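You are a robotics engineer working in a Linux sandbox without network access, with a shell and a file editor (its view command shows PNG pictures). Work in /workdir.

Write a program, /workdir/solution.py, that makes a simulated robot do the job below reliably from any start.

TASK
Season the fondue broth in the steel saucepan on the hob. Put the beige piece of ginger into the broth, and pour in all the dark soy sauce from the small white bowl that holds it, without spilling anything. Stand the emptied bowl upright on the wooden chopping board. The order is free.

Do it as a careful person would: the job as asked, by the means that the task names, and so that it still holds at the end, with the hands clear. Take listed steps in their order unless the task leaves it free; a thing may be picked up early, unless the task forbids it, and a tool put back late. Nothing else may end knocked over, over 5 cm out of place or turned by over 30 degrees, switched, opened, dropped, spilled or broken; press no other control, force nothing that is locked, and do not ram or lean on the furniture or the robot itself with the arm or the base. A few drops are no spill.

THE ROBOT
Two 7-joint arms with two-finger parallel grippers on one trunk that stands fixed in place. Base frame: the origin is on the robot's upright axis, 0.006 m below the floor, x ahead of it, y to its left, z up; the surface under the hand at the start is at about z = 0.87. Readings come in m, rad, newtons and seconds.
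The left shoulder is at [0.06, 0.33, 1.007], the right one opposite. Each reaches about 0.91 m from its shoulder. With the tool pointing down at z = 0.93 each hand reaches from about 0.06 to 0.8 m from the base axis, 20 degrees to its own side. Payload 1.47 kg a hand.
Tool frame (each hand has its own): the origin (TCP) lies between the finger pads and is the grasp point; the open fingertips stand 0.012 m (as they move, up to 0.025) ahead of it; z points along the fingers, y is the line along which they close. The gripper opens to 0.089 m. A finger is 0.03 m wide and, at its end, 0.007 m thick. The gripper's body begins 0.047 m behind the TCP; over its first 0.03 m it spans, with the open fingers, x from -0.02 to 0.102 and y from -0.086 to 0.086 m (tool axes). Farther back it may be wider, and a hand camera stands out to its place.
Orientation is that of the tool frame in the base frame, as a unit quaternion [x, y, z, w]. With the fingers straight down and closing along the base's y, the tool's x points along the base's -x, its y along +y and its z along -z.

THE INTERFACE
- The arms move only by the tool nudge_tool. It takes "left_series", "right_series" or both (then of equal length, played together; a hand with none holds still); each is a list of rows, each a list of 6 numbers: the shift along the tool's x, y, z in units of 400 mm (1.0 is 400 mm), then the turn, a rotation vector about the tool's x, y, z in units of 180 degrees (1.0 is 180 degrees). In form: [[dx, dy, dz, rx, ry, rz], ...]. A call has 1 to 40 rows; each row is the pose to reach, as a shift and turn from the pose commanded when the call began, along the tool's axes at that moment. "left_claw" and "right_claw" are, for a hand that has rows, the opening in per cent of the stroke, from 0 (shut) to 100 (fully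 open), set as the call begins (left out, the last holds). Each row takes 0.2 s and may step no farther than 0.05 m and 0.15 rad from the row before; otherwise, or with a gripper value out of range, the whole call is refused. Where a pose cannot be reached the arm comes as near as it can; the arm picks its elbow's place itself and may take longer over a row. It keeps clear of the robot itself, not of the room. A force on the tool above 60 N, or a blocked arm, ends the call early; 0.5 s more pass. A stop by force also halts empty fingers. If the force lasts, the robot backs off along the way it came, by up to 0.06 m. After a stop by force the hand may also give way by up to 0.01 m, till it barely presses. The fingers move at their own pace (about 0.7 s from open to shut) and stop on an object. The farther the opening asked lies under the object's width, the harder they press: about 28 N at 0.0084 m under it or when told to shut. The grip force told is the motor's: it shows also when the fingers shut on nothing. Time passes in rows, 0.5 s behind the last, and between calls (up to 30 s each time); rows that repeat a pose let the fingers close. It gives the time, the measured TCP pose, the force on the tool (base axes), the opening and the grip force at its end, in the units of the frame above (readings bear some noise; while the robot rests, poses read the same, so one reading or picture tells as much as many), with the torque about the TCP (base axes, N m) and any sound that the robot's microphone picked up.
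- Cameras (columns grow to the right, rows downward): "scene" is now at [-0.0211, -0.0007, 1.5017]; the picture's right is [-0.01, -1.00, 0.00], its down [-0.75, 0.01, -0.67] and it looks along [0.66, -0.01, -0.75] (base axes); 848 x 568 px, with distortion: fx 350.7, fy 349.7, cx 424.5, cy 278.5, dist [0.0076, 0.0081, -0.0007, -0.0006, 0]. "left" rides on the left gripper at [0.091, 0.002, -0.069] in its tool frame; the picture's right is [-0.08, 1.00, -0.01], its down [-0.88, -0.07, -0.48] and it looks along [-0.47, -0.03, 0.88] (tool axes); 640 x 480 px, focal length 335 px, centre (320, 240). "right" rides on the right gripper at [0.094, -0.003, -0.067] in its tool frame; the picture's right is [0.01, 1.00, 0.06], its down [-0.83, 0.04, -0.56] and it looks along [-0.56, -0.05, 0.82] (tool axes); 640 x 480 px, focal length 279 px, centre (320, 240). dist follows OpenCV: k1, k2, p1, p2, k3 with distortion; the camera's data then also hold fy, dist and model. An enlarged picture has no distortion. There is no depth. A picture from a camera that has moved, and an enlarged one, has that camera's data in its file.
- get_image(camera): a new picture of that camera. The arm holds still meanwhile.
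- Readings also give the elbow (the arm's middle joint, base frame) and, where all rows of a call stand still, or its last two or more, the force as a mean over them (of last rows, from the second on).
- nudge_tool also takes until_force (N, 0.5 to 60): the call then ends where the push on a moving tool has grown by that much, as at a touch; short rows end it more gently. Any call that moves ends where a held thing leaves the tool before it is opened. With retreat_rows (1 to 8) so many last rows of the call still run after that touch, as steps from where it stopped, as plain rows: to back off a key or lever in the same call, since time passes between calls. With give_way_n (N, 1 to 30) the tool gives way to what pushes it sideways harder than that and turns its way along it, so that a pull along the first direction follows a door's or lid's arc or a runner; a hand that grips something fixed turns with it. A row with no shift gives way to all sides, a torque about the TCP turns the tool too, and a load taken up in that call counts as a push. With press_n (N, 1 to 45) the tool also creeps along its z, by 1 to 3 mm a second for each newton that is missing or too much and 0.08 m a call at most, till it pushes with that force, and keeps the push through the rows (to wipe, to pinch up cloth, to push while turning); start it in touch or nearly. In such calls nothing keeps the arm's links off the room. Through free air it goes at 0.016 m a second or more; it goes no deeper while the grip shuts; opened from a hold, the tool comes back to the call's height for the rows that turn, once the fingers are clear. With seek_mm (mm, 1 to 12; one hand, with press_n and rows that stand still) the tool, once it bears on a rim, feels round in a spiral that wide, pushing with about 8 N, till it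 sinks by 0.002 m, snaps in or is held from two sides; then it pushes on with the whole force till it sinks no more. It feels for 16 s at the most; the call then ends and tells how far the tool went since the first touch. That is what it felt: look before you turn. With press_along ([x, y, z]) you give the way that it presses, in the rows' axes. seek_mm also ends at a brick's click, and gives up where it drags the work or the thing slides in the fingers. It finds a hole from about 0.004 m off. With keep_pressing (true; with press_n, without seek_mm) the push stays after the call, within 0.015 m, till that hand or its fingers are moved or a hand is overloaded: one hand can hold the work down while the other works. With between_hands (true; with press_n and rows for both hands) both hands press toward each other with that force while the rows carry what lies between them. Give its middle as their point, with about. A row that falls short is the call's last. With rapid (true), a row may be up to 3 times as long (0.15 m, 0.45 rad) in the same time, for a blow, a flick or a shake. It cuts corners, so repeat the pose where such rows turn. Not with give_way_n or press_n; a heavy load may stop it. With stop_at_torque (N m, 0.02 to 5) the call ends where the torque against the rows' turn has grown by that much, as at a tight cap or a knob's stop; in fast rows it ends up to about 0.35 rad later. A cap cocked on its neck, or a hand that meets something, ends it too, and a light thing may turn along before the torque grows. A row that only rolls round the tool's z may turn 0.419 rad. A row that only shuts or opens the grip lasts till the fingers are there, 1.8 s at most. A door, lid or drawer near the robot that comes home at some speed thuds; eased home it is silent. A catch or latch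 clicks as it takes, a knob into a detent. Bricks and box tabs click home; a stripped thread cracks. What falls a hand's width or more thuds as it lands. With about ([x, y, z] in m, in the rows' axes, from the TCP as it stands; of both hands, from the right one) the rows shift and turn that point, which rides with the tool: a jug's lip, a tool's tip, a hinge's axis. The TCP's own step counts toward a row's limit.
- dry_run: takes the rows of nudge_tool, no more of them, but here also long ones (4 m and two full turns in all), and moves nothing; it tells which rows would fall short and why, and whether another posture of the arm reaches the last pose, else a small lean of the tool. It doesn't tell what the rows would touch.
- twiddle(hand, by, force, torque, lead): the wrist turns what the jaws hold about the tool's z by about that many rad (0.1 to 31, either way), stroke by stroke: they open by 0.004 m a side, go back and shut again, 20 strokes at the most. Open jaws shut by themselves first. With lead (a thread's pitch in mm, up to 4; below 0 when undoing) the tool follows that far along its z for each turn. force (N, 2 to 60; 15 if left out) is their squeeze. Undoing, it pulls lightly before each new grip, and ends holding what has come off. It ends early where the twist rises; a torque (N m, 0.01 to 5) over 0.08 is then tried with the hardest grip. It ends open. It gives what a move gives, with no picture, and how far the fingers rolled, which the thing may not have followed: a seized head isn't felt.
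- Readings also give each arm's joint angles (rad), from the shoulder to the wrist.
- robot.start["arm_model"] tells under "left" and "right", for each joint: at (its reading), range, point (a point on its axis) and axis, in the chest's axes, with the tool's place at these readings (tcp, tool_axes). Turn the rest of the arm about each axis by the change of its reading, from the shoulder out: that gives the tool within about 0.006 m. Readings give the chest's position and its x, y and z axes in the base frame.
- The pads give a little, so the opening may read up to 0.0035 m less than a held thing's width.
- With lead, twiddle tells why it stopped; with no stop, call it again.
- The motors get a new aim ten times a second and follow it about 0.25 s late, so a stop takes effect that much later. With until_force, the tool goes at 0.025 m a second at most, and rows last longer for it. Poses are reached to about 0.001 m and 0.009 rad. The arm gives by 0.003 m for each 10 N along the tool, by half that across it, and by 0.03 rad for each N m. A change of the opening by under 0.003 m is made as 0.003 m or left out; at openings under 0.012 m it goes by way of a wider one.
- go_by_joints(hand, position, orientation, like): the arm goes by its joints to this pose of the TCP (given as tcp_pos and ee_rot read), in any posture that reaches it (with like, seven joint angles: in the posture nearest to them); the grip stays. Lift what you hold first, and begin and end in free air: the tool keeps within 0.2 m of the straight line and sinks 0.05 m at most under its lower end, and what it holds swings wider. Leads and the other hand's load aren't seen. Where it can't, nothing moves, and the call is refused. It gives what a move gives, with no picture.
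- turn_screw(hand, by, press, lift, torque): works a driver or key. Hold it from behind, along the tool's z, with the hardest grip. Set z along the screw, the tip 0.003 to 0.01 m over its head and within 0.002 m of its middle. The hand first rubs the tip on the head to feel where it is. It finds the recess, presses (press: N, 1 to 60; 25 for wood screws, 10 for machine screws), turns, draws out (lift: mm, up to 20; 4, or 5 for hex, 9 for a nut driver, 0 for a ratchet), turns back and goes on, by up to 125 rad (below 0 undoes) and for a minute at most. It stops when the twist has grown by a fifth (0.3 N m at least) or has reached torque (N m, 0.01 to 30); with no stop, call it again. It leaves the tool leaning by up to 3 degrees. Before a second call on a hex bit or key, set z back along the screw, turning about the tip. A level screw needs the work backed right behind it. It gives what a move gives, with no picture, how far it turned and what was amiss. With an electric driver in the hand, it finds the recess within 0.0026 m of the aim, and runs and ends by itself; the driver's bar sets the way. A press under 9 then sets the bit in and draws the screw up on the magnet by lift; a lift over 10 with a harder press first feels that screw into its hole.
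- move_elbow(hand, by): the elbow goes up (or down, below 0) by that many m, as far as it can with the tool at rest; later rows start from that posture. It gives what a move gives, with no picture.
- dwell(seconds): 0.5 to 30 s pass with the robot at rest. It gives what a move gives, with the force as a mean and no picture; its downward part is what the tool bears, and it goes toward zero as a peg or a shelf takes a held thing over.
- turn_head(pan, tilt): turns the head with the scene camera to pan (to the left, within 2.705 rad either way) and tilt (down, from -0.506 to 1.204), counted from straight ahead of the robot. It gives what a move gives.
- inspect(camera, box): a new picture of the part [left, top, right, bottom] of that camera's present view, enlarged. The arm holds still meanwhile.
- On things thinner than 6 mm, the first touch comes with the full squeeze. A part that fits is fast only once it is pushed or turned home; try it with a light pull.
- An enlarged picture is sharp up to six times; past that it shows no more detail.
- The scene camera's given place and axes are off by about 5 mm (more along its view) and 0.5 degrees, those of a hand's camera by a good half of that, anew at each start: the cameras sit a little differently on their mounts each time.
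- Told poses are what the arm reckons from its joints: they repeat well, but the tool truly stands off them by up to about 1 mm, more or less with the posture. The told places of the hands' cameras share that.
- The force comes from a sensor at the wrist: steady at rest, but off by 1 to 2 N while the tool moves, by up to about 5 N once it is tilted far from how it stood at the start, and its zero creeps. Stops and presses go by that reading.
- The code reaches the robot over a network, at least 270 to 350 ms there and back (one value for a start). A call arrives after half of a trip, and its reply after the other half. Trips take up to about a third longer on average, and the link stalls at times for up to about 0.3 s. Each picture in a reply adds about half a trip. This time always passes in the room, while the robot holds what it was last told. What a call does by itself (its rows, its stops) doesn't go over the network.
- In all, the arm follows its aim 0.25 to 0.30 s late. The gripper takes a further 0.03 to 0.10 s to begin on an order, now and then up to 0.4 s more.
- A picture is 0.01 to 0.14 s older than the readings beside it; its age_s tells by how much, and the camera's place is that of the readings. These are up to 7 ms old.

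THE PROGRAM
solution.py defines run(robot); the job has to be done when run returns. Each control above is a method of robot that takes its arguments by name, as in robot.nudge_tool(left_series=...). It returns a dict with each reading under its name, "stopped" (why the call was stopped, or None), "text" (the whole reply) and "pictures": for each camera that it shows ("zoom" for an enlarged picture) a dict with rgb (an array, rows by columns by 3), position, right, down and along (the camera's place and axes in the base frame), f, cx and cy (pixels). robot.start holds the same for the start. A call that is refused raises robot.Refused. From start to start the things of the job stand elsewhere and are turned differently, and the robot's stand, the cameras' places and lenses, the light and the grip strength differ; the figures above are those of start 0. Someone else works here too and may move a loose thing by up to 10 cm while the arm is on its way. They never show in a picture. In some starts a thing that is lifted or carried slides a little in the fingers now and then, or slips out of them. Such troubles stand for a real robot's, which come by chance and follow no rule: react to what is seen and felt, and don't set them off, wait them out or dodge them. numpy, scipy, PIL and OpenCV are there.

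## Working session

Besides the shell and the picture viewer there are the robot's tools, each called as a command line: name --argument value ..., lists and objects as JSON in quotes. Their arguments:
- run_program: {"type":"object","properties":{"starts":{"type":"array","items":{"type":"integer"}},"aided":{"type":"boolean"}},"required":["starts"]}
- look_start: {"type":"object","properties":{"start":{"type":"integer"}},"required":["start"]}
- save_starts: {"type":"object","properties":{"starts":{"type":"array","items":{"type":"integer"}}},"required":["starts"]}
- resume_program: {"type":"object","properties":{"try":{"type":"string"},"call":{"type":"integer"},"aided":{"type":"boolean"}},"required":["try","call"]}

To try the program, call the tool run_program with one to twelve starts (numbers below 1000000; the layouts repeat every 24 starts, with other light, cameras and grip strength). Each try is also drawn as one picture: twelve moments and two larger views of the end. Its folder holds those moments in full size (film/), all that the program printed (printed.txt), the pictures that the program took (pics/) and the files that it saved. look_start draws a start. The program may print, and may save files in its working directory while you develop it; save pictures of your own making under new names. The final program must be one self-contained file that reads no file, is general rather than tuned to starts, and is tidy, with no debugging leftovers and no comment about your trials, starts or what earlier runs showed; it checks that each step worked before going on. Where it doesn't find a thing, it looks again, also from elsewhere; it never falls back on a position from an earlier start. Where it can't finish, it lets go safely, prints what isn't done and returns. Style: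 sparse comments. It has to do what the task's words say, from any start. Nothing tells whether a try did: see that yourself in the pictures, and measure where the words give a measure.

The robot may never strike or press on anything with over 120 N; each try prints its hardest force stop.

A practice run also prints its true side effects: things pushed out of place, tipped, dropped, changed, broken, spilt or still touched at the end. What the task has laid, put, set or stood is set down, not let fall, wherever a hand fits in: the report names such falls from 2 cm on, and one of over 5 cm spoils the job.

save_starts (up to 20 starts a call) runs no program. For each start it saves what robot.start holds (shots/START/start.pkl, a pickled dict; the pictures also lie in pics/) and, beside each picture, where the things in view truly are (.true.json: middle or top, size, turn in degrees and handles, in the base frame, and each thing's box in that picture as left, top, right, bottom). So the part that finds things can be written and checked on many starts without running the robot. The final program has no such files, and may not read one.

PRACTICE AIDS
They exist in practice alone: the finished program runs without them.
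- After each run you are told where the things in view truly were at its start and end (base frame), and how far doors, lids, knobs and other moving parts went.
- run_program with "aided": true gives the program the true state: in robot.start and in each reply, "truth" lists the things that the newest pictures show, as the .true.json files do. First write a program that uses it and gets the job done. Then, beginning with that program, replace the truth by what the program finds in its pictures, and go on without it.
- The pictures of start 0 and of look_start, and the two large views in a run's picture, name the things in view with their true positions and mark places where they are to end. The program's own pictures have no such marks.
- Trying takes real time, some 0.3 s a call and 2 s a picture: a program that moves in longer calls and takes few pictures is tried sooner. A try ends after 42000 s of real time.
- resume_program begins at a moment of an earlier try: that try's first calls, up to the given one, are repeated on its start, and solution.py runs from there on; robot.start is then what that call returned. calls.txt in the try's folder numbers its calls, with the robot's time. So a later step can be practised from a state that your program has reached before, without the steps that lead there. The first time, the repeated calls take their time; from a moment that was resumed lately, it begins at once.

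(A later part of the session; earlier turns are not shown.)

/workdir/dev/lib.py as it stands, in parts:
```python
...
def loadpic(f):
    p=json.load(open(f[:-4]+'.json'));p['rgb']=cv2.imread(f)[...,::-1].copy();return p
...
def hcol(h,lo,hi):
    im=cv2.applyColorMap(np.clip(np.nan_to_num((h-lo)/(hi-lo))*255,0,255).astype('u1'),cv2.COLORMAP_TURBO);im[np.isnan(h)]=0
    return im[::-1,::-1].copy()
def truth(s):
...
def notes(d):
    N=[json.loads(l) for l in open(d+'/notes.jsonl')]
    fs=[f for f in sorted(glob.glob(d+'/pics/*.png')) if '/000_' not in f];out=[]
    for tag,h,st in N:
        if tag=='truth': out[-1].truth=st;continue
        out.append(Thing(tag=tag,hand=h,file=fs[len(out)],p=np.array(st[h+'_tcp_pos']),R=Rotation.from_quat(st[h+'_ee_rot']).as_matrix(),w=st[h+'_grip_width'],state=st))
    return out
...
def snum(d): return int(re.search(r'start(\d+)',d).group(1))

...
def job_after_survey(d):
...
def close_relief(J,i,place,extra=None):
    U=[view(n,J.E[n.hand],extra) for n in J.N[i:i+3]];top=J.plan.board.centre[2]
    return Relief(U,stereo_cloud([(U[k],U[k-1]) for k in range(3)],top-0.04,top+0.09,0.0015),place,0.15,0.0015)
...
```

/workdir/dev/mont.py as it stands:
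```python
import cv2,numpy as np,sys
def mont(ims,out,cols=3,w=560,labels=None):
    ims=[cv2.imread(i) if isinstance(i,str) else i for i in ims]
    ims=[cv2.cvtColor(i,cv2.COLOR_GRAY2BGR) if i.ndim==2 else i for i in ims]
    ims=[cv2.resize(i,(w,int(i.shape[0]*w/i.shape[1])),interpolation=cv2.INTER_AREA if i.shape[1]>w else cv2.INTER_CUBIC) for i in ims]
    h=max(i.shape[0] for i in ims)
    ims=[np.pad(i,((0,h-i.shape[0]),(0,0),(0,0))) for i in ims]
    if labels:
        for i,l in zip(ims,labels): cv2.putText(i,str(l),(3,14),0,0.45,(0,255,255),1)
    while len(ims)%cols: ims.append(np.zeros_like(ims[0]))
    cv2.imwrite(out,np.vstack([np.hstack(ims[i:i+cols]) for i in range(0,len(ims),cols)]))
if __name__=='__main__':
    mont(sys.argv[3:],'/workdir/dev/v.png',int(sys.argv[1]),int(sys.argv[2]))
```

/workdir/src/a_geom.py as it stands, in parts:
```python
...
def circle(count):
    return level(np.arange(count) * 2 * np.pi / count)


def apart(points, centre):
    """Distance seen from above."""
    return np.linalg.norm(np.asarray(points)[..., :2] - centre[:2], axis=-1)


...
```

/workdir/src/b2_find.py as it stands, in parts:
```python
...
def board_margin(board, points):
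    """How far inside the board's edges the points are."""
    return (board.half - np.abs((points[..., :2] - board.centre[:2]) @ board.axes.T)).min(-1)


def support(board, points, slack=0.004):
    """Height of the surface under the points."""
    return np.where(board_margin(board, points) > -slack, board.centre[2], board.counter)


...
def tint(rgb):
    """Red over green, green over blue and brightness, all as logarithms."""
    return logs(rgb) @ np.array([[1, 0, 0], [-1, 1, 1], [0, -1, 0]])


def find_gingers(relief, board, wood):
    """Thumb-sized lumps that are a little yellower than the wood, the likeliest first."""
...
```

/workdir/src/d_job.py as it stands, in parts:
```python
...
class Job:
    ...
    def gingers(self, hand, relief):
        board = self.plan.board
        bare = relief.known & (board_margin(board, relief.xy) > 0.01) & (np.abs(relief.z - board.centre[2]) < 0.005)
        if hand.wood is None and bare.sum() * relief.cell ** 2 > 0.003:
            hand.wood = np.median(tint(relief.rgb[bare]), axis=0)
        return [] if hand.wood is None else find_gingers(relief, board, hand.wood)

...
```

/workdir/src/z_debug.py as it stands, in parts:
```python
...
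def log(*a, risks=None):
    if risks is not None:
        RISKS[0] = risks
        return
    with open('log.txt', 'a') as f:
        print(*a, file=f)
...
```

```bash
cd /workdir && cat > dev/lg.sh <<'E'
#!/bin/sh
# compact log view
grep -v '^  route\|^bowls\|^survey\|^       \[\|^pan score' /workdir/runs/$1/log.txt | sed -E 's/stopped in row ([0-9]+) \([a-z]+ hand\): (.{22}).* (True|False)/STOP \1 \2 \3/; s/ None True//; s/  +/ /g; s/\[ /[/g; s/err \[([^]]*)\]/e[\1]/; s/([0-9]\.[0-9])[0-9]{1,2}(( -?[0-9]+\.[0-9]*)* ?\] w)/\1\2/; s/move left/L/; s/move right/R/' | cut -c1-190
E
chmod +x dev/lg.sh; for s in 50 71; do dev/lg.sh 009_start$s | grep -m1 -B7 -A3 'fell short'; echo; done; dev/lg.sh 009_start70 | sed -n 22,70p
```

```text
grasp right [0.64 -0.226 0.883 0.005 0. 0. ] 0.39371782277540845 0.00648 True
 R [0.586 -0.209 0.984 0.18 0.461 0. ] 4 e[0.3 -0.006 0.089] w 0.0888 [-0.5, -0.2, -0.3] 212.9
 R [0.595 -0.258 0.984 0.18 0.461 0. ] 5 e[0. 0.2 0.389] w 0.0888 [-0.1, 0.0, -0.4] 215.3
 R [0.546 -0.242 0.984 0.18 0.461 0. ] 5 e[0.0 0.127 -0.211] w 0.0888 [-0.6, -0.3, -0.1] 217.9
gingers [(array([0.638, -0.223, 0.868]), 0.9092517394470035, 0.03319445067941984, 0.8537437812166717)]
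grasp right [0.637 -0.223 0.884 1.754 0. 0. ] 0.10845371710021046 0.00648 True
 R [0.637 -0.223 0.934 1.754 0. 0. ] 20 e[-55.9 -9.846 49.456] w 0.0548 [-0.5, -0.3, -0.1] None False 223.4
TROUBLE the arm fell short
grasp right [0.637 -0.223 0.884 1.754 0. 0. ] 0.10845371710021046 0.00648 True
 R [0.584 -0.208 0.984 0.183 0.461 0. ] 12 e[-3.3 -24.974 1.489] w 0.0888 [-1.0, -0.2, -0.2] None False 225.4
TROUBLE the arm fell short

grasp right [0.655 -0.226 0.904 -0.701 0. 0. ] 0.0307395500236629 0.021779999999999994 True
 R [0.619 -0.203 1. 0.172 0.616 0. ] 5 e[0.0 0.103 0.169] w 0.0887 [-0.6, 0.3, 0.2] 237.2
 R [0.628 -0.252 1. 0.172 0.616 0. ] 5 e[0.1 0.567 -0.031] w 0.0887 [-0.6, 0.7, 0.2] 239.7
 R [0.579 -0.235 1. 0.172 0.616 0. ] 5 e[-0.4 -0.272 -0.231] w 0.0887 [-0.6, 0.5, 0.3] 242.1
gingers [(array([0.652, -0.227, 0.889]), 1.2911112650033953, 0.036777563924436985, 0.8739809346702072)]
grasp right [0.651 -0.227 0.904 -1.224 0. 0. ] 0.05954130246921569 0.021779999999999994 True
 R [0.651 -0.227 0.954 -1.224 0. 0. ] 20 e[-32.1 -3.736 45.299] w 0.0587 [-0.3, 0.2, -0.2] None False 247.8
TROUBLE the arm fell short
grasp right [0.651 -0.227 0.904 -1.224 0. 0. ] 0.05954130246921569 0.021779999999999994 True
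 R [0.617 -0.203 1. 0.172 0.616 0. ] 14 e[0.3 -28.846 9.569] w 0.0887 [-0.3, 0.2, -0.1] None False 250.0
TROUBLE the arm fell short

grasp right [0.729 -0.252 0.911 -0.803 0.8 0. ] 0.12754875914366567 0.24749999999999997 True
 R [0.695 -0.227 1. 0.116 0.608 0. ] 16 e[0.2 -0.841 -1.541] w 0.0889 [-0.2, 0.2, 0.0] 87.6
 R [0.7 -0.277 1. 0.116 0.608 0. ] 5 e[0.3 0.224 0.259] w 0.0889 [-0.4, 0.0, -0.1] 90.1
 R [0.653 -0.257 1. 0.116 0.608 0. ] 5 e[-0.2 0.493 -0.141] w 0.0889 [-0.3, 0.1, -0.1] 92.7
grasp right [0.73 -0.252 0.91 -0.803 0.8 0. ] 0.1266621151127889 0.24749999999999997 True
 R [0.73 -0.252 0.97 -0.803 0.8 0. ] 13 e[0.2 -1.147 0.722] w 0.0889 [0.0, 0.5, 0.3] 100.7
check bowl [-0. -0.001 0.001] 0.8968753814697266
 R [0.73 -0.252 0.91 -0.803 0.8 0. ] 14 e[0.0 0.453 -0.878] w 0.0889 [-0.3, 0.3, -0.2] 105.3
check bowl [0. -0.002 0. ] 0.833569875577601
 R [0.73 -0.252 0.91 -0.803 0.8 0. ] 4 e[-0.2 -0.247 0.822] w 0.0648 [-0.2, 0.3, -0.3] 108.2
 R [0.73 -0.252 0.97 -0.803 0.8 0. ] 9 e[0.1 -0.047 -7.478] w 0.0581 [-0.5, 0.2, -0.1] STOP 8 the held thing left th True 110.3
TROUBLE the bowl slipped out
 R [0.73 -0.252 0.962 -0.803 0.8 0. ] 4 e[0.2 0.1 0.1] w 0.0889 [-0.2, 0.1, 0.0] 112.0
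 R [0.73 -0.252 1.022 -0.803 0.8 0. ] 7 e[-0.5 -0.5 0. ] w 0.0889 [-0.3, 0.4, -0.3] 114.3
grasp right [0.73 -0.252 0.91 -0.803 0.8 0. ] 0.1266621151127889 0.24749999999999997 True
 R [0.695 -0.227 1. 0.116 0.608 0. ] 12 e[0.9 0.419 -0.741] w 0.0889 [-0.2, 0.0, -0.2] 119.5
 R [0.701 -0.277 1. 0.116 0.608 0. ] 5 e[-0.0 -0.018 0.559] w 0.0889 [-0.2, 0.4, -0.1] 122.1
 R [0.653 -0.257 1. 0.116 0.608 0. ] 5 e[-0.0 0.264 -0.141] w 0.0889 [-0.3, 0.1, -0.2] 124.7
grasp right [0.748 -0.263 0.916 0.229 1.05 0. ] 0.3162388465023343 0.23500000000000001 True
 R [0.748 -0.263 0.976 0.229 1.05 0. ] 8 e[-0.2 -0.647 0.527] w 0.0889 [-0.1, 0.0, 0.2] 131.6
check bowl [0. 0. 0.002] 0.9038550059000651
 R [0.748 -0.263 0.916 0.229 1.05 0. ] 14 e[0.4 0.053 5.427] w 0.0889 [-0.1, -1.0, -0.1] STOP 14 the force on the tool True 136.1
TROUBLE stopped in row 14 (right hand): the force on the tool changed by as much as was asked; the commanded pose now lies on the row's line, as far along as the tool got
 R [0.748 -0.263 0.981 0.229 1.05 0. ] 7 e[0. -0.4 0.2] w 0.0889 [0.1, 0.1, -0.1] 138.4
grasp right [0.748 -0.263 0.916 0.097 0.65 0. ] 0.33117560397384144 0.31499999999999995 True
 R [0.714 -0.237 1. 0.097 0.608 0. ] 8 e[0.2 0.668 0.559] w 0.0889 [0.3, -0.1, -0.1] 142.7
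 R [0.718 -0.287 1. 0.097 0.608 0. ] 5 e[-0.2 0.231 -0.341] w 0.0889 [0.1, 0.3, -0.3] 145.3
 R [0.671 -0.267 1. 0.097 0.608 0. ] 5 e[0.3 -0.079 0.359] w 0.0889 [-0.1, 0.1, -0.2] 147.9
grasp right [0.748 -0.263 0.914 0.098 0.65 0. ] 0.6941382538970713 0.31499999999999995 True
 R [0.748 -0.263 0.974 0.098 0.65 0. ] 6 e[-0.4 0.103 -0.273] w 0.0889 [0.1, -0.1, 0.0] 154.1
check bowl [0. -0.001 0. ] 0.9052524566650391
 R [0.748 -0.263 0.914 0.098 0.65 0. ] 14 e[0.7 -0.697 1.427] w 0.0889 [0.6, -1.2, 1.4] 158.5
check bowl [0. -0.001 -0.002] 0.6962724526723226
 R [0.748 -0.263 0.914 0.098 0.65 0. ] 4 e[0.3 -0.697 3.827] w 0.0731 [-1.4, -1.8, 6.3] 160.8
 R [0.748 -0.263 0.974 0.098 0.65 0. ] 9 e[-0.6 0.403 -6.173] w 0.0689 [0.3, 0.1, -4.8] 163.5
 R [0.593 0.001 1.018 0.532 0.65 -0. ] 21 e[0.3 0.938 -1.959] w 0.0693 [0.6, -0.6, -2.5] 168.9
pan [0.628 0.003 0.953 0.091] 0.582388196672712 [0.628 0.003 0.923 0.085]
way 0.225 [0.594 0. 1.016 0.53 0.65 -0. ] [0.622 -0.003 1.047 0.53 1.213 2.672]
 R [0.594 0. 1.016 0.53 0.65 -0. ] 4 e[0.3 0.136 0.516] w 0.0693 [0.1, -0.1, -1.8] 171.5
 R [0.606 0.022 0.991 0.53 0.28 0.887] 16 e[-0.1 0.177 -0.418] w 0.064 [0.3, 0.2, -0.6] 175.7
 R [0.631 0.025 0.991 0.53 0.352 1.91 ] 24 e[-0.5 0.245 -0.013] w 0.0633 [0.2, -0.2, -1.1] 181.5
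 R [0.631 0.007 1.002 0.53 0.847 2.531] 24 e[3.4 11.295 -10.987] w 0.056 [0.1, 0.2, -0.3] STOP 9 the held thing left th False 184.2
 R [0.594 0. 1.016 0.53 0.65 -0. ] 26 e[-0.0 -0.164 0.616] w 0.056 [0.1, -0.1, 0.0] 190.2
TROUBLE the bowl slipped out
 R [0.594 0. 1.016 0.53 0.65 -0. ] 4 e[-0.0 0.036 -0.984] w 0.0889 [0.1, 0.1, -0.1] 192.0
 R [0.594 0. 1.076 0.53 0.65 -0. ] 7 e[-0.0 0.536 0.816] w 0.0889 [0.3, 0.1, -0.5] 194.3
grasp right [0.748 -0.263 0.914 0.098 0.65 0. ] 0.1198246648164573 0.08999999999999996 True
 R [0.714 -0.237 1. 0.098 0.608 0. ] 11 e[-0.5 -0.871 -0.441] w 0.0889 [0.3, 0.2, -0.1] 197.7
 R [0.719 -0.287 1. 0.098 0.608 0. ] 5 e[0.3 0.291 1.159] w 0.0889 [-0.2, 0.1, -0.3] 200.3
```

```bash
cd /workdir && for s in 50 71; do dev/lg.sh 009_start$s | tail -24 | grep '^ [RL]' | head -5; python - <<E
import json
N=[json.loads(l) for l in open('runs/009_start$s/notes.jsonl')]
for n in N[15:]: print(n[1],n[2]['time'],n[2][n[1]+'_joint angles'],n[2][n[1]+'_elbow'])
E
done; sed -n 92,97p runs/009_start50/calls.txt | cut -c1-400; python -c "
import pickle;s=pickle.load(open('shots/0/start.pkl','rb'));print(s['arm_model']['right']['range'])"; cd dev; ls ../runs/009_start70/pics | grep png | sed -n 20,40p | tr '\n' ' '; python mont.py 5 380 $(ls ../runs/009_start70/pics/*.png | sed -n '23,25p;28,29p;32,35p') ../runs/009_start50/film/11*.png
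```

```text
 R [0.584 -0.208 0.984 0.183 0.461 0. ] 12 e[-3.3 -24.974 1.489] w 0.0888 [-1.0, -0.2, -0.2] None False 225.4
 R [0.34 -0.42 1.28 -0.3 0.42 0. ] 15 e[239.1 187.4 -292.8] w 0.0888 [-0.4, -0.3, -0.2] None False 226.6
 R [0.34 -0.42 1.28 -0.3 0.42 0. ] 15 e[238.2 187.7 -290.7] w 0.0888 [-0.6, -0.3, -0.4] None False 227.8
 R [0.34 -0.42 1.28 -0.3 0.42 0. ] 15 e[237. 188. -287.2] w 0.0888 [-0.6, -0.3, -0.2] None False 228.9
 R [0.34 -0.42 1.28 -0.3 0.42 0. ] 15 e[235.4 188.8 -284.6] w 0.0888 [-0.9, -0.3, -0.5] None False 230.1
right 58.9 [0.244, 0.099, 0.033, 1.189, -0.159, 1.293, 0.269] [0.1379, -0.309, 1.2931]
right 88.0 [0.312, 0.284, -0.04, 1.801, -0.014, 0.59, 0.056] [0.1871, -0.2909, 1.2731]
right 90.5 [0.223, 0.286, -0.037, 1.801, 0.061, 0.597, -0.08] [0.1901, -0.302, 1.2728]
right 92.9 [0.265, 0.138, -0.033, 2.002, 0.009, 0.543, -0.012] [0.1489, -0.3081, 1.29]
right 99.3 [0.243, 0.454, -0.003, 2.004, 0.016, -0.264, -0.007] [0.2309, -0.2879, 1.2469]
right 103.7 [0.229, 0.59, 0.009, 2.004, 0.003, -0.408, -0.01] [0.261, -0.2831, 1.221]
right 116.5 [0.335, 0.286, -0.059, 1.805, -0.01, 0.586, 0.052] [0.1869, -0.289, 1.273]
right 119.1 [0.244, 0.29, -0.056, 1.796, 0.063, 0.602, -0.086] [0.1912, -0.3001, 1.2731]
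right 121.6 [0.29, 0.138, -0.054, 2.004, 0.009, 0.536, -0.007] [0.1489, -0.3061, 1.2901]
right 127.9 [0.213, 0.468, 0.038, 1.986, 0.072, -0.257, -0.079] [0.2351, -0.29, 1.2449]
right 132.3 [0.199, 0.6, 0.059, 1.986, 0.059, -0.403, -0.073] [0.2639, -0.2859, 1.219]
right 142.3 [0.672, 0.154, 0.003, 2.311, 0.244, -0.283, -0.188] [0.1358, -0.27, 1.288]
right 173.7 [0.661, 0.133, 0.0, 2.33, 0.183, -0.272, -0.133] [0.131, -0.2741, 1.2911]
right 178.7 [0.578, 0.014, -0.243, 2.555, 0.26, -0.387, -0.166] [0.1128, -0.31, 1.299]
right 181.7 [0.424, 0.012, -0.351, 2.552, -0.326, -0.389, 0.223] [0.116, -0.3251, 1.299]
right 184.5 [0.442, -0.131, -0.183, 2.719, 0.152, -0.401, -0.136] [0.076, -0.333, 1.304]
right 202.8 [-0.243, 0.908, 1.199, 1.1, 2.075, -1.201, -2.562] [0.3071, -0.341, 1.1731]
right 205.4 [-0.335, 0.923, 1.222, 1.08, 2.087, -1.204, -2.665] [0.307, -0.3639, 1.1691]
right 207.9 [-0.504, 0.752, 1.278, 1.454, 2.15, -1.075, -2.489] [0.269, -0.3879, 1.211]
right 212.9 [-0.578, 0.649, 1.316, 1.614, 2.187, -1.025, -2.395] [0.2451, -0.3898, 1.232]
right 215.3 [-0.709, 0.677, 1.356, 1.611, 2.199, -1.019, -2.508] [0.239, -0.416, 1.2279]
right 217.9 [-0.848, 0.527, 1.457, 1.815, 2.293, -0.935, -2.431] [0.2, -0.41, 1.257]
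 R [0.617 -0.203 1. 0.172 0.616 0. ] 14 e[0.3 -28.846 9.569] w 0.0887 [-0.3, 0.2, -0.1] None False 250.0
 R [0.34 -0.42 1.28 -0.3 0.42 0. ] 15 e[276.2 187.2 -266.2] w 0.0887 [-0.1, 0.3, -0.2] None False 251.1
 R [0.34 -0.42 1.28 -0.3 0.42 0. ] 15 e[275.2 187.1 -262.1] w 0.0887 [-0.3, 0.3, -0.4] None False 252.2
 R [0.34 -0.42 1.28 -0.3 0.42 0. ] 15 e[274.2 185.8 -259.4] w 0.0887 [-0.3, 0.2, -0.4] None False 253.4
 R [0.34 -0.42 1.28 -0.3 0.42 0. ] 15 e[273. 186.2 -255.9] w 0.0887 [-0.4, 0.2, -0.3] None False 254.6
right 56.3 [0.297, 0.131, -0.017, 1.134, -0.157, 1.312, 0.276] [0.1471, -0.304, 1.291]
right 85.6 [0.328, 0.298, -0.042, 1.827, -0.04, 0.398, 0.084] [0.1898, -0.2882, 1.272]
right 88.0 [0.215, 0.297, -0.007, 1.829, 0.058, 0.398, -0.077] [0.1929, -0.3012, 1.2719]
right 90.4 [0.279, 0.152, -0.028, 2.023, -0.023, 0.351, 0.03] [0.153, -0.305, 1.2891]
right 96.8 [0.644, 0.456, -0.478, 1.97, -0.258, -0.188, 0.482] [0.2109, -0.2469, 1.2499]
right 101.1 [0.672, 0.599, -0.51, 1.981, -0.209, -0.319, 0.496] [0.235, -0.224, 1.223]
right 113.5 [0.365, 0.29, -0.079, 1.841, -0.021, 0.396, 0.066] [0.186, -0.2859, 1.2729]
right 115.9 [0.257, 0.286, -0.045, 1.845, 0.077, 0.394, -0.089] [0.189, -0.299, 1.273]
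right 118.4 [0.312, 0.145, -0.061, 2.035, 0.005, 0.342, 0.005] [0.1512, -0.3039, 1.289]
right 124.9 [0.665, 0.457, -0.489, 1.967, -0.251, -0.178, 0.478] [0.2101, -0.2439, 1.2491]
right 129.2 [0.682, 0.602, -0.517, 1.979, -0.201, -0.325, 0.497] [0.2341, -0.2221, 1.2221]
right 142.0 [0.377, 0.293, -0.084, 1.834, -0.035, 0.401, 0.079] [0.1869, -0.284, 1.272]
right 144.5 [0.257, 0.291, -0.042, 1.834, 0.082, 0.408, -0.096] [0.1899, -0.2978, 1.273]
right 146.9 [0.323, 0.15, -0.065, 2.032, -0.003, 0.342, 0.021] [0.1519, -0.303, 1.289]
right 153.4 [0.702, 0.456, -0.515, 1.99, -0.243, -0.199, 0.473] [0.207, -0.2399, 1.25]
right 157.8 [0.7, 0.604, -0.52, 2.0, -0.188, -0.353, 0.489] [0.2328, -0.2189, 1.222]
right 168.1 [0.756, 0.274, -0.171, 2.058, -0.314, -0.143, 0.33] [0.1599, -0.248, 1.2751]
right 199.6 [0.74, 0.274, -0.157, 2.049, -0.37, -0.14, 0.382] [0.161, -0.2491, 1.2751]
right 204.8 [2.147, 0.047, -1.798, 2.492, 0.183, -0.291, -0.084] [0.1021, -0.3, 1.3]
right 207.4 [2.33, 0.014, -2.229, 2.48, -0.436, -0.305, 0.34] [0.109, -0.3221, 1.3]
right 210.1 [2.484, 0.213, -2.421, 2.599, -0.745, -0.349, 0.717] [0.0631, -0.288, 1.302]
right 227.3 [2.985, -0.925, -1.941, 1.054, 1.962, -1.094, -2.522] [0.31, -0.3201, 1.168]
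right 229.7 [2.873, -0.946, -1.883, 1.051, 1.967, -1.098, -2.63] [0.3111, -0.3479, 1.166]
right 232.2 [2.723, -0.759, -1.874, 1.421, 2.026, -0.976, -2.417] [0.2751, -0.371, 1.2091]
right 237.2 [2.569, -0.606, -1.848, 1.637, 2.093, -0.897, -2.306] [0.2369, -0.384, 1.2401]
right 239.7 [2.423, -0.632, -1.798, 1.635, 2.129, -0.874, -2.433] [0.2309, -0.412, 1.2361]
right 242.1 [2.267, -0.468, -1.681, 1.847, 2.208, -0.789, -2.347] [0.1879, -0.4021, 1.266]
92 213.2 s get_image
93 215.3 s nudge_tool
94 215.7 s get_image
95 217.9 s nudge_tool
96 218.2 s get_image
97 223.4 s nudge_tool
[[-3.05433, 3.05433], [-2.02458, 2.05949], [-3.05433, 3.05433], [-0.05236, 3.15905], [-3.05433, 3.05433], [-1.65806, 3.10669], [-3.05433, 3.05433]]
052_right.png 054_right.png 057_right.png 060_right.png 062_right.png 070_right.png 073_right.png 075_right.png 078_right.png 083_right.png 085_right.png 087_right.png 090_right.png 092_right.png 097_right.png 108_right.png 111_right.png 113_right.png 117_left.png 119_left.png 121_left.png 
```

View /workdir/dev/v.png

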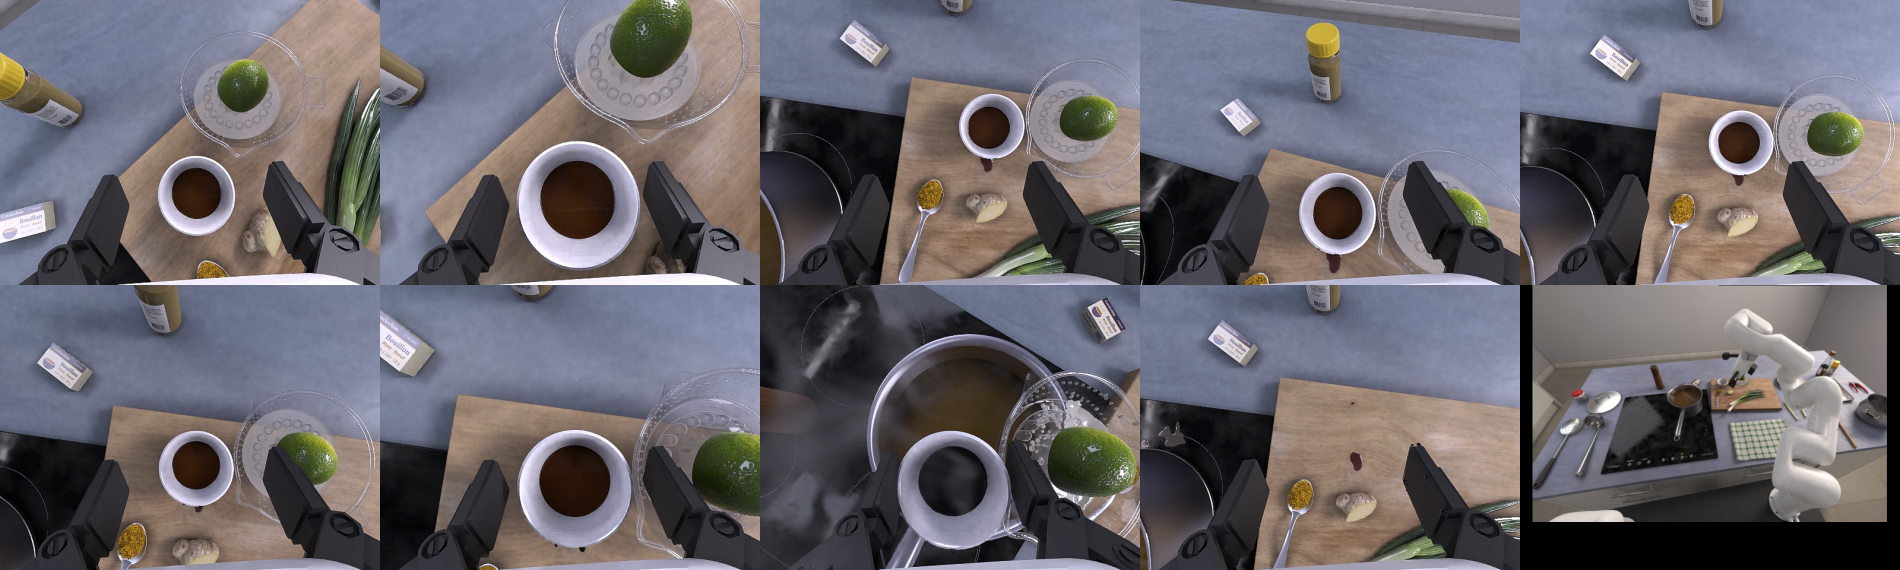

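```bash
cd /workdir && python - <<E
import json,glob
for d in sorted(glob.glob('runs/00[89]*')):
    N=[json.loads(l) for l in open(d+'/notes.jsonl')]
    o=[]
    for n in N:
        q=n[2][n[1]+'_joint angles']
        if abs(q[4])>1.2 or abs(q[2])>1: o.append((n[1][0],round(n[2]['time']),[round(q[i],1) for i in (1,2,4,5)]))
    print(d,len(o),o[:4])
E
dev/lg.sh 009_start58 | sed -n '/^gingers/,$p' | head -14; echo; dev/lg.sh 009_start67 | grep -B5 -m1 TROUBLE;  for s in 52 67 68 58; do echo $s; grep '^survey' -A1 runs/009_start$s/log.txt | sed 's/.*\[(array/(array/' | grep -v ^survey | cut -c1-400; dev/lg.sh 009_start$s | grep '^gingers\|^like\|TROUBLE'; done; for s in 50 68 70 71; do  dev/lg.sh 009_start$s | grep -B1 'held thing'; done
```

```text
runs/008_start13 6 [('r', 100, [0.1, -1.2, 0.2, 0.3]), ('r', 102, [0.1, -1.1, 0.3, 0.3]), ('r', 104, [-0.2, -1.0, -0.4, 0.3]), ('r', 126, [0.6, -1.0, 1.1, -0.0])]
runs/008_start5 2 [('l', 110, [-0.4, -2.2, -0.6, -0.3]), ('l', 142, [-0.4, -2.2, -0.7, -0.3])]
runs/009_start48 2 [('l', 112, [0.5, -1.4, -0.4, 0.2]), ('l', 143, [0.5, -1.4, -0.5, 0.2])]
runs/009_start50 6 [('r', 203, [0.9, 1.2, 2.1, -1.2]), ('r', 205, [0.9, 1.2, 2.1, -1.2]), ('r', 208, [0.8, 1.3, 2.1, -1.1]), ('r', 213, [0.6, 1.3, 2.2, -1.0])]
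runs/009_start51 0 []
runs/009_start52 16 [('l', 104, [0.6, 0.1, -1.9, 0.1]), ('l', 108, [0.7, 0.2, -2.2, 0.2]), ('l', 119, [0.4, 1.6, -2.2, 0.2]), ('l', 150, [0.4, 1.6, -2.2, 0.1])]
runs/009_start55 1 [('l', 118, [0.3, -1.6, 0.3, -0.2])]
runs/009_start57 0 []
runs/009_start58 0 []
runs/009_start62 3 [('r', 149, [-0.1, -0.5, -1.8, -0.1]), ('r', 152, [-0.1, -1.1, -2.2, -0.2]), ('r', 155, [-0.2, -0.3, -2.1, -0.1])]
runs/009_start67 5 [('r', 151, [0.2, 1.1, 0.7, -0.3]), ('r', 154, [0.1, 1.7, 0.7, -0.4]), ('r', 158, [0.3, 2.1, 1.0, -0.5]), ('r', 161, [0.4, 2.1, 0.9, -0.5])]
runs/009_start68 13 [('r', 175, [-0.2, -1.7, 1.1, -0.4]), ('r', 178, [-0.3, -1.6, 1.0, -0.4]), ('r', 181, [-0.3, -1.2, 1.1, -0.5]), ('r', 203, [0.3, -1.1, 0.6, 0.4])]
runs/009_start70 0 []
runs/009_start71 9 [('r', 205, [0.0, -1.8, 0.2, -0.3]), ('r', 207, [0.0, -2.2, -0.4, -0.3]), ('r', 210, [0.2, -2.4, -0.7, -0.3]), ('r', 227, [-0.9, -1.9, 2.0, -1.1])]
gingers [(array([0.758, 0.24 , 0.891]), 1.3306733928466172, 0.03498454649205651, 0.8752581484267293)]
grasp left [0.756 0.241 0.906 -0.129 0.2 0. ] 0.817370216541982 0.23871034476281158 True
 L [0.756 0.241 0.956 -0.129 0.2 0. ] 7 e[-0.7 -0.483 -0.592] w 0.0721 [-0.2, -0.1, -0.1] 197.8
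like 0.8201028829835684
 L [0.756 0.241 0.906 -0.129 0.2 0. ] 12 e[-0.2 -0.483 0.508] w 0.0721 [-0.6, 0.0, 0.1] 201.6
 L [0.756 0.241 0.906 -0.129 0.2 0. ] 4 e[0.5 -0.183 2.708] w 0.0476 [-1.0, -0.6, 3.7] 203.8
 L [0.756 0.241 0.956 -0.129 0.2 0. ] 8 e[-0.2 0.717 -2.492] w 0.0476 [-0.5, 0.4, -0.3] 206.3
 L [0.76 -0.157 1.023 -0.609 0.93 0. ] 26 e[-1.0 165.169 -2.848] w 0.0 [-0.5, 0.3, -0.4] STOP 17 the held thing left th False 210.7
TROUBLE the ginger slipped out
 L [0.758 0.008 1.02 -0.404 0.619 0. ] 4 e[0.4 -0.3 -0.3] w 0.0721 [-0.2, -0.1, -0.1] 212.5
 L [0.758 0.008 1.08 -0.404 0.619 0. ] 7 e[-0.8 0.5 0.7] w 0.0721 [0.0, 0.0, 0.2] 214.8
grasp left [0.756 0.241 0.906 -0.129 0.2 0. ] 0.817370216541982 0.23871034476281158 True
 L [0.715 0.27 1.002 -0.129 0.468 0. ] 11 e[0.1 0.235 -0.558] w 0.0888 [-0.3, -0.2, -0.1] 219.1
 L [0.709 0.221 1.002 -0.129 0.468 0. ] 5 e[0.3 -0.677 0.042] w 0.0888 [-0.2, 0.0, -0.4] 221.5

gingers [(array([0.551, 0.182, 0.891]), 1.5159479773726081, 0.02094143507975675, 0.865838755012094), (array([0.588, 0.118, 0.891]), 2.299718273250568, 0.01946422345023835, 0.8657398532359434
grasp right [0.547 0.179 0.9 0.457 0.4 0. ] 2.1046658108769773 0.021779999999999994 True
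 R [0.547 0.179 0.95 0.457 0.4 0. ] 9 e[0.3 0.4 -0.307] w 0.0507 [0.2, -0.1, -0.7] 201.2
like 0.6813837826080081
 R [0.547 0.179 0.9 0.457 0.4 0. ] 12 e[-0. 0.3 17.293] w 0.0507 [-0.3, -0.1, 0.4] STOP 10 the force on the tool False 204.6
TROUBLE stopped in row 10 (right hand): the force on the tool changed by as much as was asked; the commanded pose now lies on the row's line, as far along as the tool got
52
(array([ 0.627, -0.136,  0.881]), 2.0985681958318594), (array([0.762, 0.083, 0.865]), 2.0545175540186533), (array([ 0.741, -0.265,  0.886]), 1.6837397684923558), (array([ 0.627, -0.136,  0.881]), 2.1253890562810853), (array([ 0.69 , -0.201,  0.879]), 2.75061405257763), (array([ 0.704, -0.081,  0.889]), 2.979336942717265)]
gingers [(array([0.735, -0.156, 0.893]), 2.3488709854996577, 0.01933845726811989, 0.8694227085038804)]
TROUBLE the ginger isn't where it was expected
gingers [(array([0.624, -0.14 , 0.883]), 0.9769395582529331, 0.03239850702493219, 0.8669518798103432)]
TROUBLE the ginger isn't where it was expected
gingers [(array([0.628, -0.136, 0.884]), 1.3454488643204345, 0.03814703010097564, 0.8691363168193308)]
like 0.3315975053464323
TROUBLE the ginger may have moved
gingers [(array([0.627, -0.136, 0.882]), 1.2550814258092227, 0.036777563924437096, 0.8676723235934487)]
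like 0.3155861296764871
67
(array([0.526, 0.176, 0.881]), 1.5993315508311405), (array([0.715, 0.268, 0.881]), 1.650959370715807), (array([0.716, 0.269, 0.881]), 1.6049260552385582), (array([0.531, 0.173, 0.879]), 2.0985714639843875)]
--
(array([0.715, 0.267, 0.88 ]), 1.4888556936587714), (array([0.543, 0.503, 0.86 ]), 2.874232038294523)]
gingers [(array([0.551, 0.182, 0.891]), 1.5159479773726081, 0.02094143507975675, 0.865838755012094), (array([0.588, 0.118, 0.891]), 2.299718273250568, 0.01946422345023835, 0.8657398532359434
like 0.6813837826080081
TROUBLE stopped in row 10 (right hand): the force on the tool changed by as much as was asked; the commanded pose now lies on the row's line, as far along as the tool got
gingers [(array([0.546, 0.071, 0.89 ]), 1.4540419974805077, 0.025808392531828435, 0.8641947873352853), (array([0.588, 0.111, 0.891]), 2.182660356576097, 0.02100000000000002, 0.86415448274904
TROUBLE the ginger isn't where it was expected
gingers []
TROUBLE the ginger isn't where it was expected
gingers [(array([0.714, 0.268, 0.881]), 1.1906161428321387, 0.03592521734654067, 0.8659027264585659)]
like 0.8300426108178312
68
(array([ 0.772, -0.263,  0.899]), 1.4276924318528548), (array([ 0.647, -0.138,  0.893]), 1.808796024679984), (array([ 0.717, -0.206,  0.895]), 1.8763440835904852), (array([ 0.647, -0.138,  0.893]), 1.8547279845301947), (array([ 0.766, -0.519,  0.877]), 2.367960267169582), (array([ 0.758, -0.559,  0.872]), 2.5422405698596653), (array([ 0.717, -0.536,  0.877]), 2.7650904094041717)]
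TROUBLE the bowl slipped out
gingers [(array([0.731, -0.246, 0.912]), 1.6347779171378107, 0.02275669287963411, 0.8821690647060192), (array([0.781, -0.249, 0.899]), 1.8295061158916557, 0.03588105520824658, 0.881991647842
TROUBLE the ginger isn't where it was expected
gingers []
TROUBLE the ginger isn't where it was expected
gingers [(array([0.645, -0.137, 0.895]), 1.7602808336354137, 0.03827499074759316, 0.8809014067363029)]
like 0.7882163259358257
58
(array([0.759, 0.24 , 0.892]), 1.5650724169477803), (array([0.562, 0.135, 0.896]), 2.4755640897089677), (array([ 0.486, -0.112,  0.868]), 2.4896805990969466), (array([0.76 , 0.242, 0.892]), 1.4387645333385524), (array([0.562, 0.251, 0.899]), 2.678141294358865), (array([ 0.486, -0.114,  0.868]), 2.0480575466590687)]
--
(array([0.768, 0.043, 0.893]), 1.8261563423343825), (array([0.577, 0.244, 0.895]), 2.604342352246528), (array([0.625, 0.18 , 0.896]), 2.633840223706525), (array([ 0.486, -0.111,  0.87 ]), 2.403052585059423), (array([0.769, 0.046, 0.893]), 1.3800154466198136), (array([0.602, 0.233, 0.891]), 1.9470127389534742), (array([ 0.485, -0.113,  0.87 ]), 2.0243283179234925)]
gingers [(array([0.758, 0.24 , 0.891]), 1.3306733928466172, 0.03498454649205651, 0.8752581484267293)]
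like 0.8201028829835684
TROUBLE the ginger slipped out
gingers []
TROUBLE the ginger isn't where it was expected
gingers [(array([0.763, 0.044, 0.893]), 1.1736717221909994, 0.03562195178067343, 0.8752997522920638)]
like 0.9592736079580034
 R [0.737 -0.167 0.888 0.237 0.95 0. ] 4 e[-0.0 0.201 0.077] w 0.0637 [-0.3, -0.4, -0.5] 106.5
 R [0.737 -0.167 0.948 0.237 0.95 0. ] 9 e[0.6 0.001 -14.423] w 0.0548 [-0.4, -0.5, -0.9] STOP 7 the held thing left th False 108.5
 R [0.731 -0.046 0.915 0.4 0.95 0. ] 4 e[0.1 -0.35 -0.204] w 0.0668 [0.7, 1.4, 1.2] 102.7
 R [0.731 -0.046 0.975 0.4 0.95 0. ] 9 e[-0.0 0.45 -2.304] w 0.058 [0.3, 1.8, 1.5] STOP 8 the held thing left th True 105.0
 R [0.73 -0.252 0.91 -0.803 0.8 0. ] 4 e[-0.2 -0.247 0.822] w 0.0648 [-0.2, 0.3, -0.3] 108.2
 R [0.73 -0.252 0.97 -0.803 0.8 0. ] 9 e[0.1 -0.047 -7.478] w 0.0581 [-0.5, 0.2, -0.1] STOP 8 the held thing left th True 110.3
--
 R [0.631 0.025 0.991 0.53 0.352 1.91 ] 24 e[-0.5 0.245 -0.013] w 0.0633 [0.2, -0.2, -1.1] 181.5
 R [0.631 0.007 1.002 0.53 0.847 2.531] 24 e[3.4 11.295 -10.987] w 0.056 [0.1, 0.2, -0.3] STOP 9 the held thing left th False 184.2
 R [0.739 -0.161 0.909 0.113 0.95 0. ] 4 e[0.1 -0.407 -0.058] w 0.0659 [-0.7, 0.1, 0.9] 103.3
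 R [0.739 -0.161 0.969 0.113 0.95 0. ] 9 e[-0.6 -0.407 0.142] w 0.056 [-0.9, 0.0, 0.7] STOP 9 the held thing left th True 105.7
--
 R [0.738 -0.156 0.91 0.12 0.95 0. ] 4 e[-0.3 0.643 0.742] w 0.0655 [-0.9, 0.5, 1.1] 131.4
 R [0.738 -0.156 0.97 0.12 0.95 0. ] 9 e[0.3 -0.157 -0.258] w 0.056 [-1.0, 0.1, 0.5] STOP 9 the held thing left th True 133.9
```

```bash
cd /workdir/dev && cat > gcollect.py <<'E'
from lib import *
import lib
os.makedirs('gc',exist_ok=True)
for d in sys.argv[1:]:
    out='gc/'+os.path.basename(d)
    if os.path.exists(out): continue
    got=[];orig=lib.find_gingers
    def spy(R,B,w):
        got.append((R,B,w));return orig(R,B,w)
    lib.find_gingers=spy
    J=job_after_survey(d);N=J.N;T=truth(snum(d))
    i=16
    while i<len(N)-2:
        a,b,c=N[i:i+3]
        if abs(np.linalg.norm(a.p-b.p)-0.05)<0.003 and abs(np.linalg.norm(a.p-c.p)-0.0515)<0.003 and a.w>0.085 and a.p[2]<1.2:
            eye=(np.array(loadpic(a.file)['position'])+loadpic(b.file)['position'])/2
            R=close_relief(J,i,eye);R.t=a.state['time'];J.gingers(J.hands[a.hand=='right'],R);i+=3
        else: i+=1
    lib.find_gingers=orig
    pickle.dump([(dict(vars(R),views=[vars(v) for v in R.views]),B,w) for R,B,w in got],open(out,'wb'))
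E
(python gcollect.py ../runs/009_start{48,50,51,52,55,57} & python gcollect.py ../runs/009_start{58,62,67,68,70,71}; wait) 2>&1 | tail; cat >> lib.py <<'E'
def obj(c,d):
    o=c.__new__(c);o.__dict__.update(d);return o
def gcases(pat='*'):
    for f in sorted(glob.glob('/workdir/dev/gc/'+pat)):
        for d,B,w in pickle.load(open(f,'rb')):
            R=obj(Relief,d);R.views=[obj(View,v) for v in R.views]
            yield snum(f),R,B,w
E
cat > t17.py <<'E'
from lib import *
A={True:[],False:[]}
for s,R,B,w in gcases():
    T=truth(s)
    for g in find_gingers(R,B,w):
        if board_margin(B,g.centre)<0 and R.cell>0.002: continue
        ok=apart(g.centre,T['ginger'])<0.02 or (s==58 and apart(g.centre,np.array([0.763,0.044]))<0.01)
        c=np.round((g.centre[:2]-R.corner)/R.cell).astype(int);n=int(0.05/R.cell)
        cut=lambda a:cv2.resize(np.pad(a,((n,n),(n,n),(0,0)))[c[0]:c[0]+2*n,c[1]:c[1]+2*n][::-1,::-1].copy(),(90,90))
        h=hcol(np.where(R.known,R.z,np.nan),B.centre[2]-0.01,B.centre[2]+0.05)[::-1,::-1]
        A[bool(ok)].append((np.hstack([cut(R.rgb[...,::-1]),cut(h)]),f"{s}{'S' if R.cell>0.002 else 'C'} {g.doubt:.1f} {'T' if ok else 'F'}"))
L=A[True]+A[False];print(len(A[True]),len(A[False]))
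mont([a for a,b in L],'v.png',10,180,[b for a,b in L])
E
python t17.py
```

```text
60 48
```

View /workdir/dev/v.png

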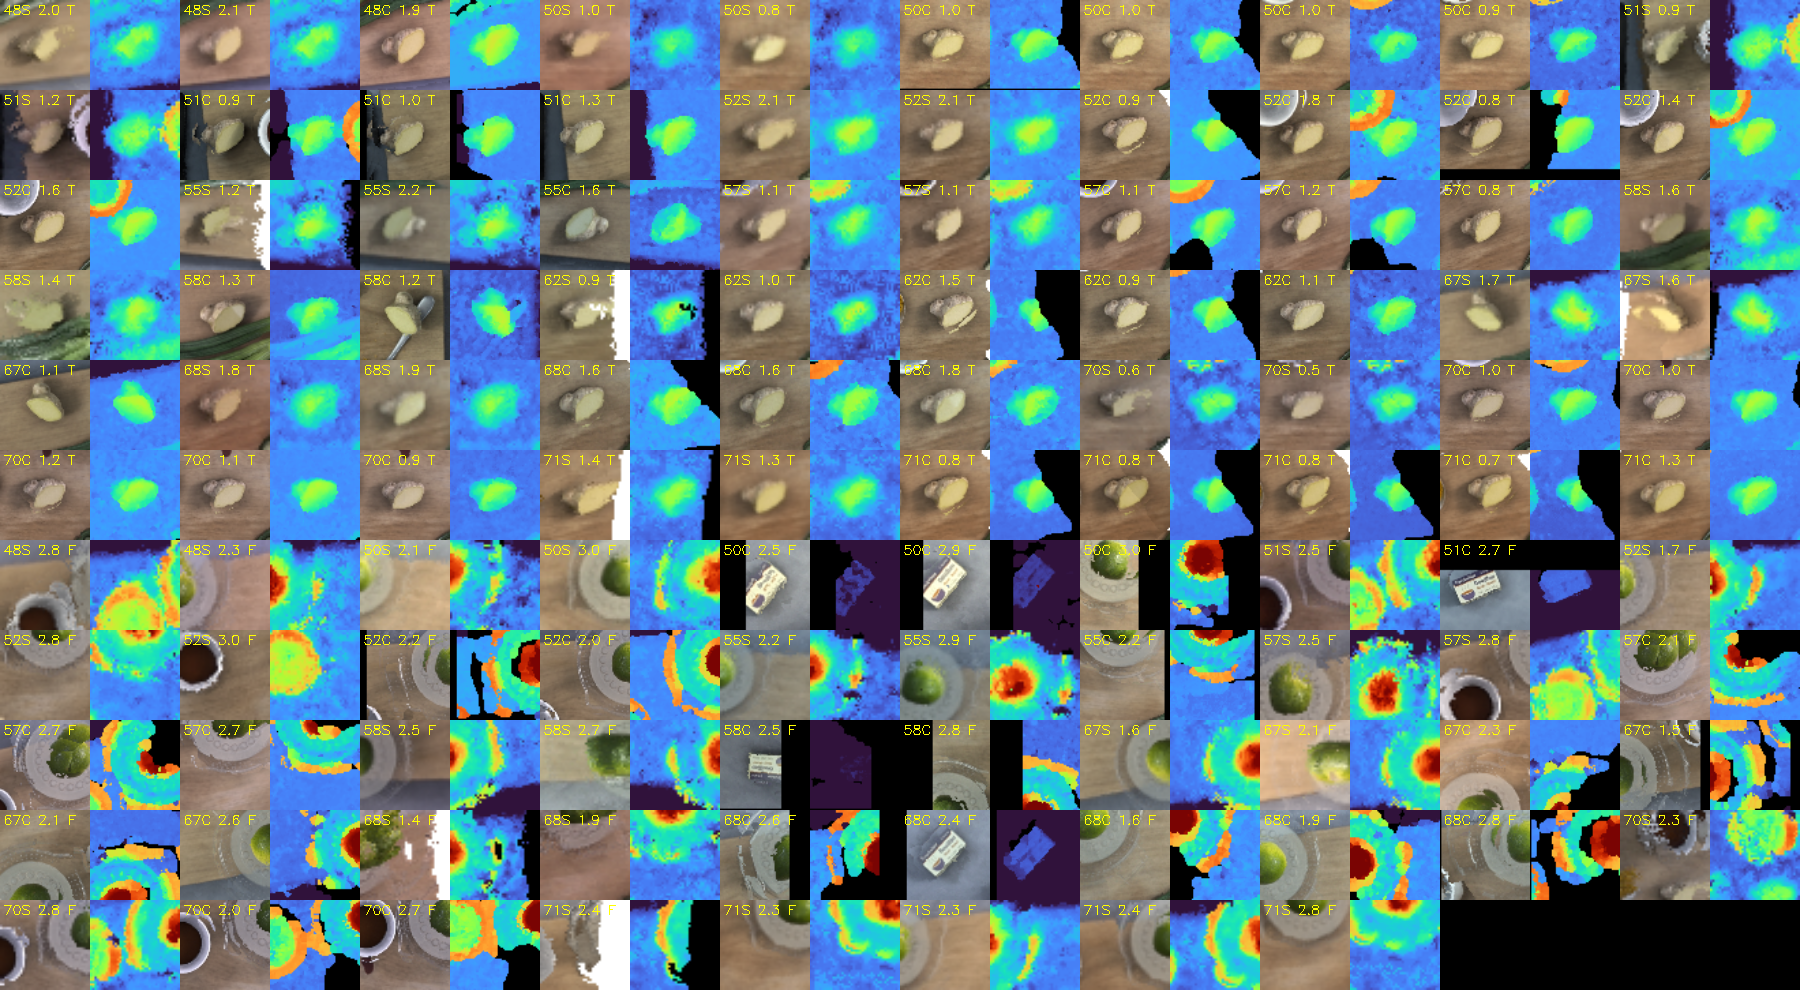

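```bash
cd /workdir/dev && cat > t18.py <<'E'
from lib import *
rows=[]
for s,R,B,w in gcases():
    T=truth(s)
    rise=R.z-support(B,R.xy);red,yel,bri=np.moveaxis(tint(R.rgb)-w,-1,0)
    for g in find_gingers(R,B,w):
        ok=apart(g.centre,T['ginger'])<0.02 or (s==58 and apart(g.centre,np.array([0.763,0.044]))<0.01)
        c=tuple(np.round((g.points[:,:2]-R.corner)/R.cell).astype(int).T);out=apart(R.xy,g.centre)
        disc=R.known&(out<0.028)
        dome=np.corrcoef(rise[disc],np.maximum(1-(out[disc]/0.022)**2,0))[0,1]
        ext=np.ptp(g.points@circle(36).T,axis=0)
        rows.append((ok,R.cell<0.002,board_margin(B,g.centre)>0,s,len(c[0])*R.cell**2*1e6,1000*ext.max(),1000*ext.min(),1000*np.percentile(rise[c],95),np.median(red[c]),np.median(yel[c]),np.percentile(bri[c],75),np.percentile(bri[c],75)-np.median(bri[R.known&(abs(out-0.035)<0.01)]),dome,np.corrcoef(rise[c],-out[c])[0,1]))
A=np.array(rows,float);np.set_printoptions(precision=2)
print('area len wid h red yel bri relbri dome round')
for close in (0,1):
    for ok,on in ((1,1),(0,1),(0,0)):
        X=A[(A[:,0]==ok)&(A[:,1]==close)&(A[:,2]==on)][:,4:];print('close',close,'ok',ok,'on',on,len(X));print(np.percentile(X,[0,10,50,90,100],axis=0))
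print(A[(A[:,0]==0)&(A[:,-2]>0.6)])
E
python t18.py
```

```text
area len wid h red yel bri relbri dome round
close 0 ok 1 on 1 24
[[1087.5    42.48   32.23   16.05   -0.08    0.01    0.2     0.26    0.69    0.57]
 [1107.5    45.     32.69   17.8    -0.07    0.03    0.24    0.32    0.71    0.61]
 [1512.5    51.41   36.95   19.61   -0.05    0.04    0.36    0.44    0.82    0.74]
 [1800.63   56.09   40.89   22.74   -0.03    0.09    0.43    0.54    0.85    0.81]
 [1893.75   61.26   42.72   23.75   -0.02    0.11    0.49    0.73    0.86    0.83]]
close 0 ok 0 on 1 25
[[ 318.75   30.     12.11   19.3    -0.14   -0.12   -0.32   -0.2    -0.3    -0.25]
 [ 352.5    30.24   13.43   23.33   -0.1    -0.1    -0.17   -0.13    0.07   -0.05]
 [ 500.     32.5    18.39   30.61   -0.03   -0.06    0.02   -0.01    0.38    0.31]
 [1152.5    61.37   31.7    33.47   -0.     -0.01    0.15    0.16    0.58    0.5 ]
 [1781.25   65.     55.     41.7     0.02    0.01    0.31    0.21    0.64    0.71]]
close 0 ok 0 on 0 22
[[ 387.5    29.26   14.62   11.78   -0.15   -0.13    0.4    -0.12   -0.03   -0.24]
 [ 481.88   31.7    16.62   11.92   -0.15   -0.12    0.44   -0.06   -0.01   -0.18]
 [ 809.38   46.77   20.6    17.11   -0.13   -0.1     0.51    0.5     0.39    0.21]
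 [1091.25   51.39   24.53   20.08   -0.11   -0.08    0.62    0.65    0.5     0.44]
 [1118.75   53.87   32.58   26.33   -0.11   -0.05    0.68    0.8     0.54    0.57]]
close 1 ok 1 on 1 36
[[ 632.25   37.03   21.69   17.34   -0.09   -0.02    0.16    0.38    0.36    0.28]
 [ 984.38   42.67   31.07   18.64   -0.08    0.02    0.26    0.4     0.75    0.54]
 [1319.62   49.09   34.55   20.59   -0.05    0.04    0.34    0.49    0.81    0.68]
 [1585.12   54.02   39.28   22.29   -0.03    0.11    0.39    0.56    0.89    0.74]
 [1730.25   57.03   44.57   25.19   -0.02    0.13    0.42    0.67    0.91    0.76]]
close 1 ok 0 on 1 18
[[ 346.5    27.63   14.43   12.94   -0.14   -0.13   -0.23   -0.1    -0.19   -0.35]
 [ 417.83   29.01   17.53   26.12   -0.12   -0.12   -0.18   -0.05   -0.1    -0.21]
 [ 615.38   42.19   20.13   33.46   -0.03   -0.06    0.01    0.01    0.42    0.05]
 [1051.42   59.56   28.42   36.63   -0.01   -0.04    0.14    0.19    0.6     0.26]
 [1746.     66.9    45.87   40.64   -0.     -0.02    0.2     0.24    0.61    0.38]]
close 1 ok 0 on 0 5
[[531.    31.8   19.99  13.13  -0.15  -0.13   0.37   0.45   0.33  -0.03]
 [570.6   33.54  20.39  13.18  -0.15  -0.13   0.42   0.47   0.36   0.03]
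 [841.5   49.34  21.42  15.45  -0.14  -0.11   0.51   0.51   0.52   0.13]
 [988.2   50.04  22.65  19.14  -0.12  -0.09   0.52   0.59   0.63   0.26]
 [990.    50.42  23.17  21.12  -0.11  -0.08   0.53   0.63   0.7    0.28]]
[[  0.     0.     1.    55.   475.    31.32  17.3   34.97  -0.04  -0.05   0.12  -0.01   0.64   0.28]
 [  0.     1.     0.    58.   630.    36.14  21.    15.45  -0.13  -0.11   0.37   0.63   0.7    0.24]
 [  0.     1.     1.    67.   479.25  32.3   18.    32.77  -0.01  -0.03  -0.11  -0.1    0.61   0.15]
 [  0.     1.     1.    67.   915.75  46.52  24.85  32.09  -0.02  -0.05  -0.17  -0.03   0.6    0.06]
 [  0.     1.     1.    67.   416.25  27.63  18.    31.02  -0.04  -0.06   0.01  -0.03   0.61   0.1 ]]
```

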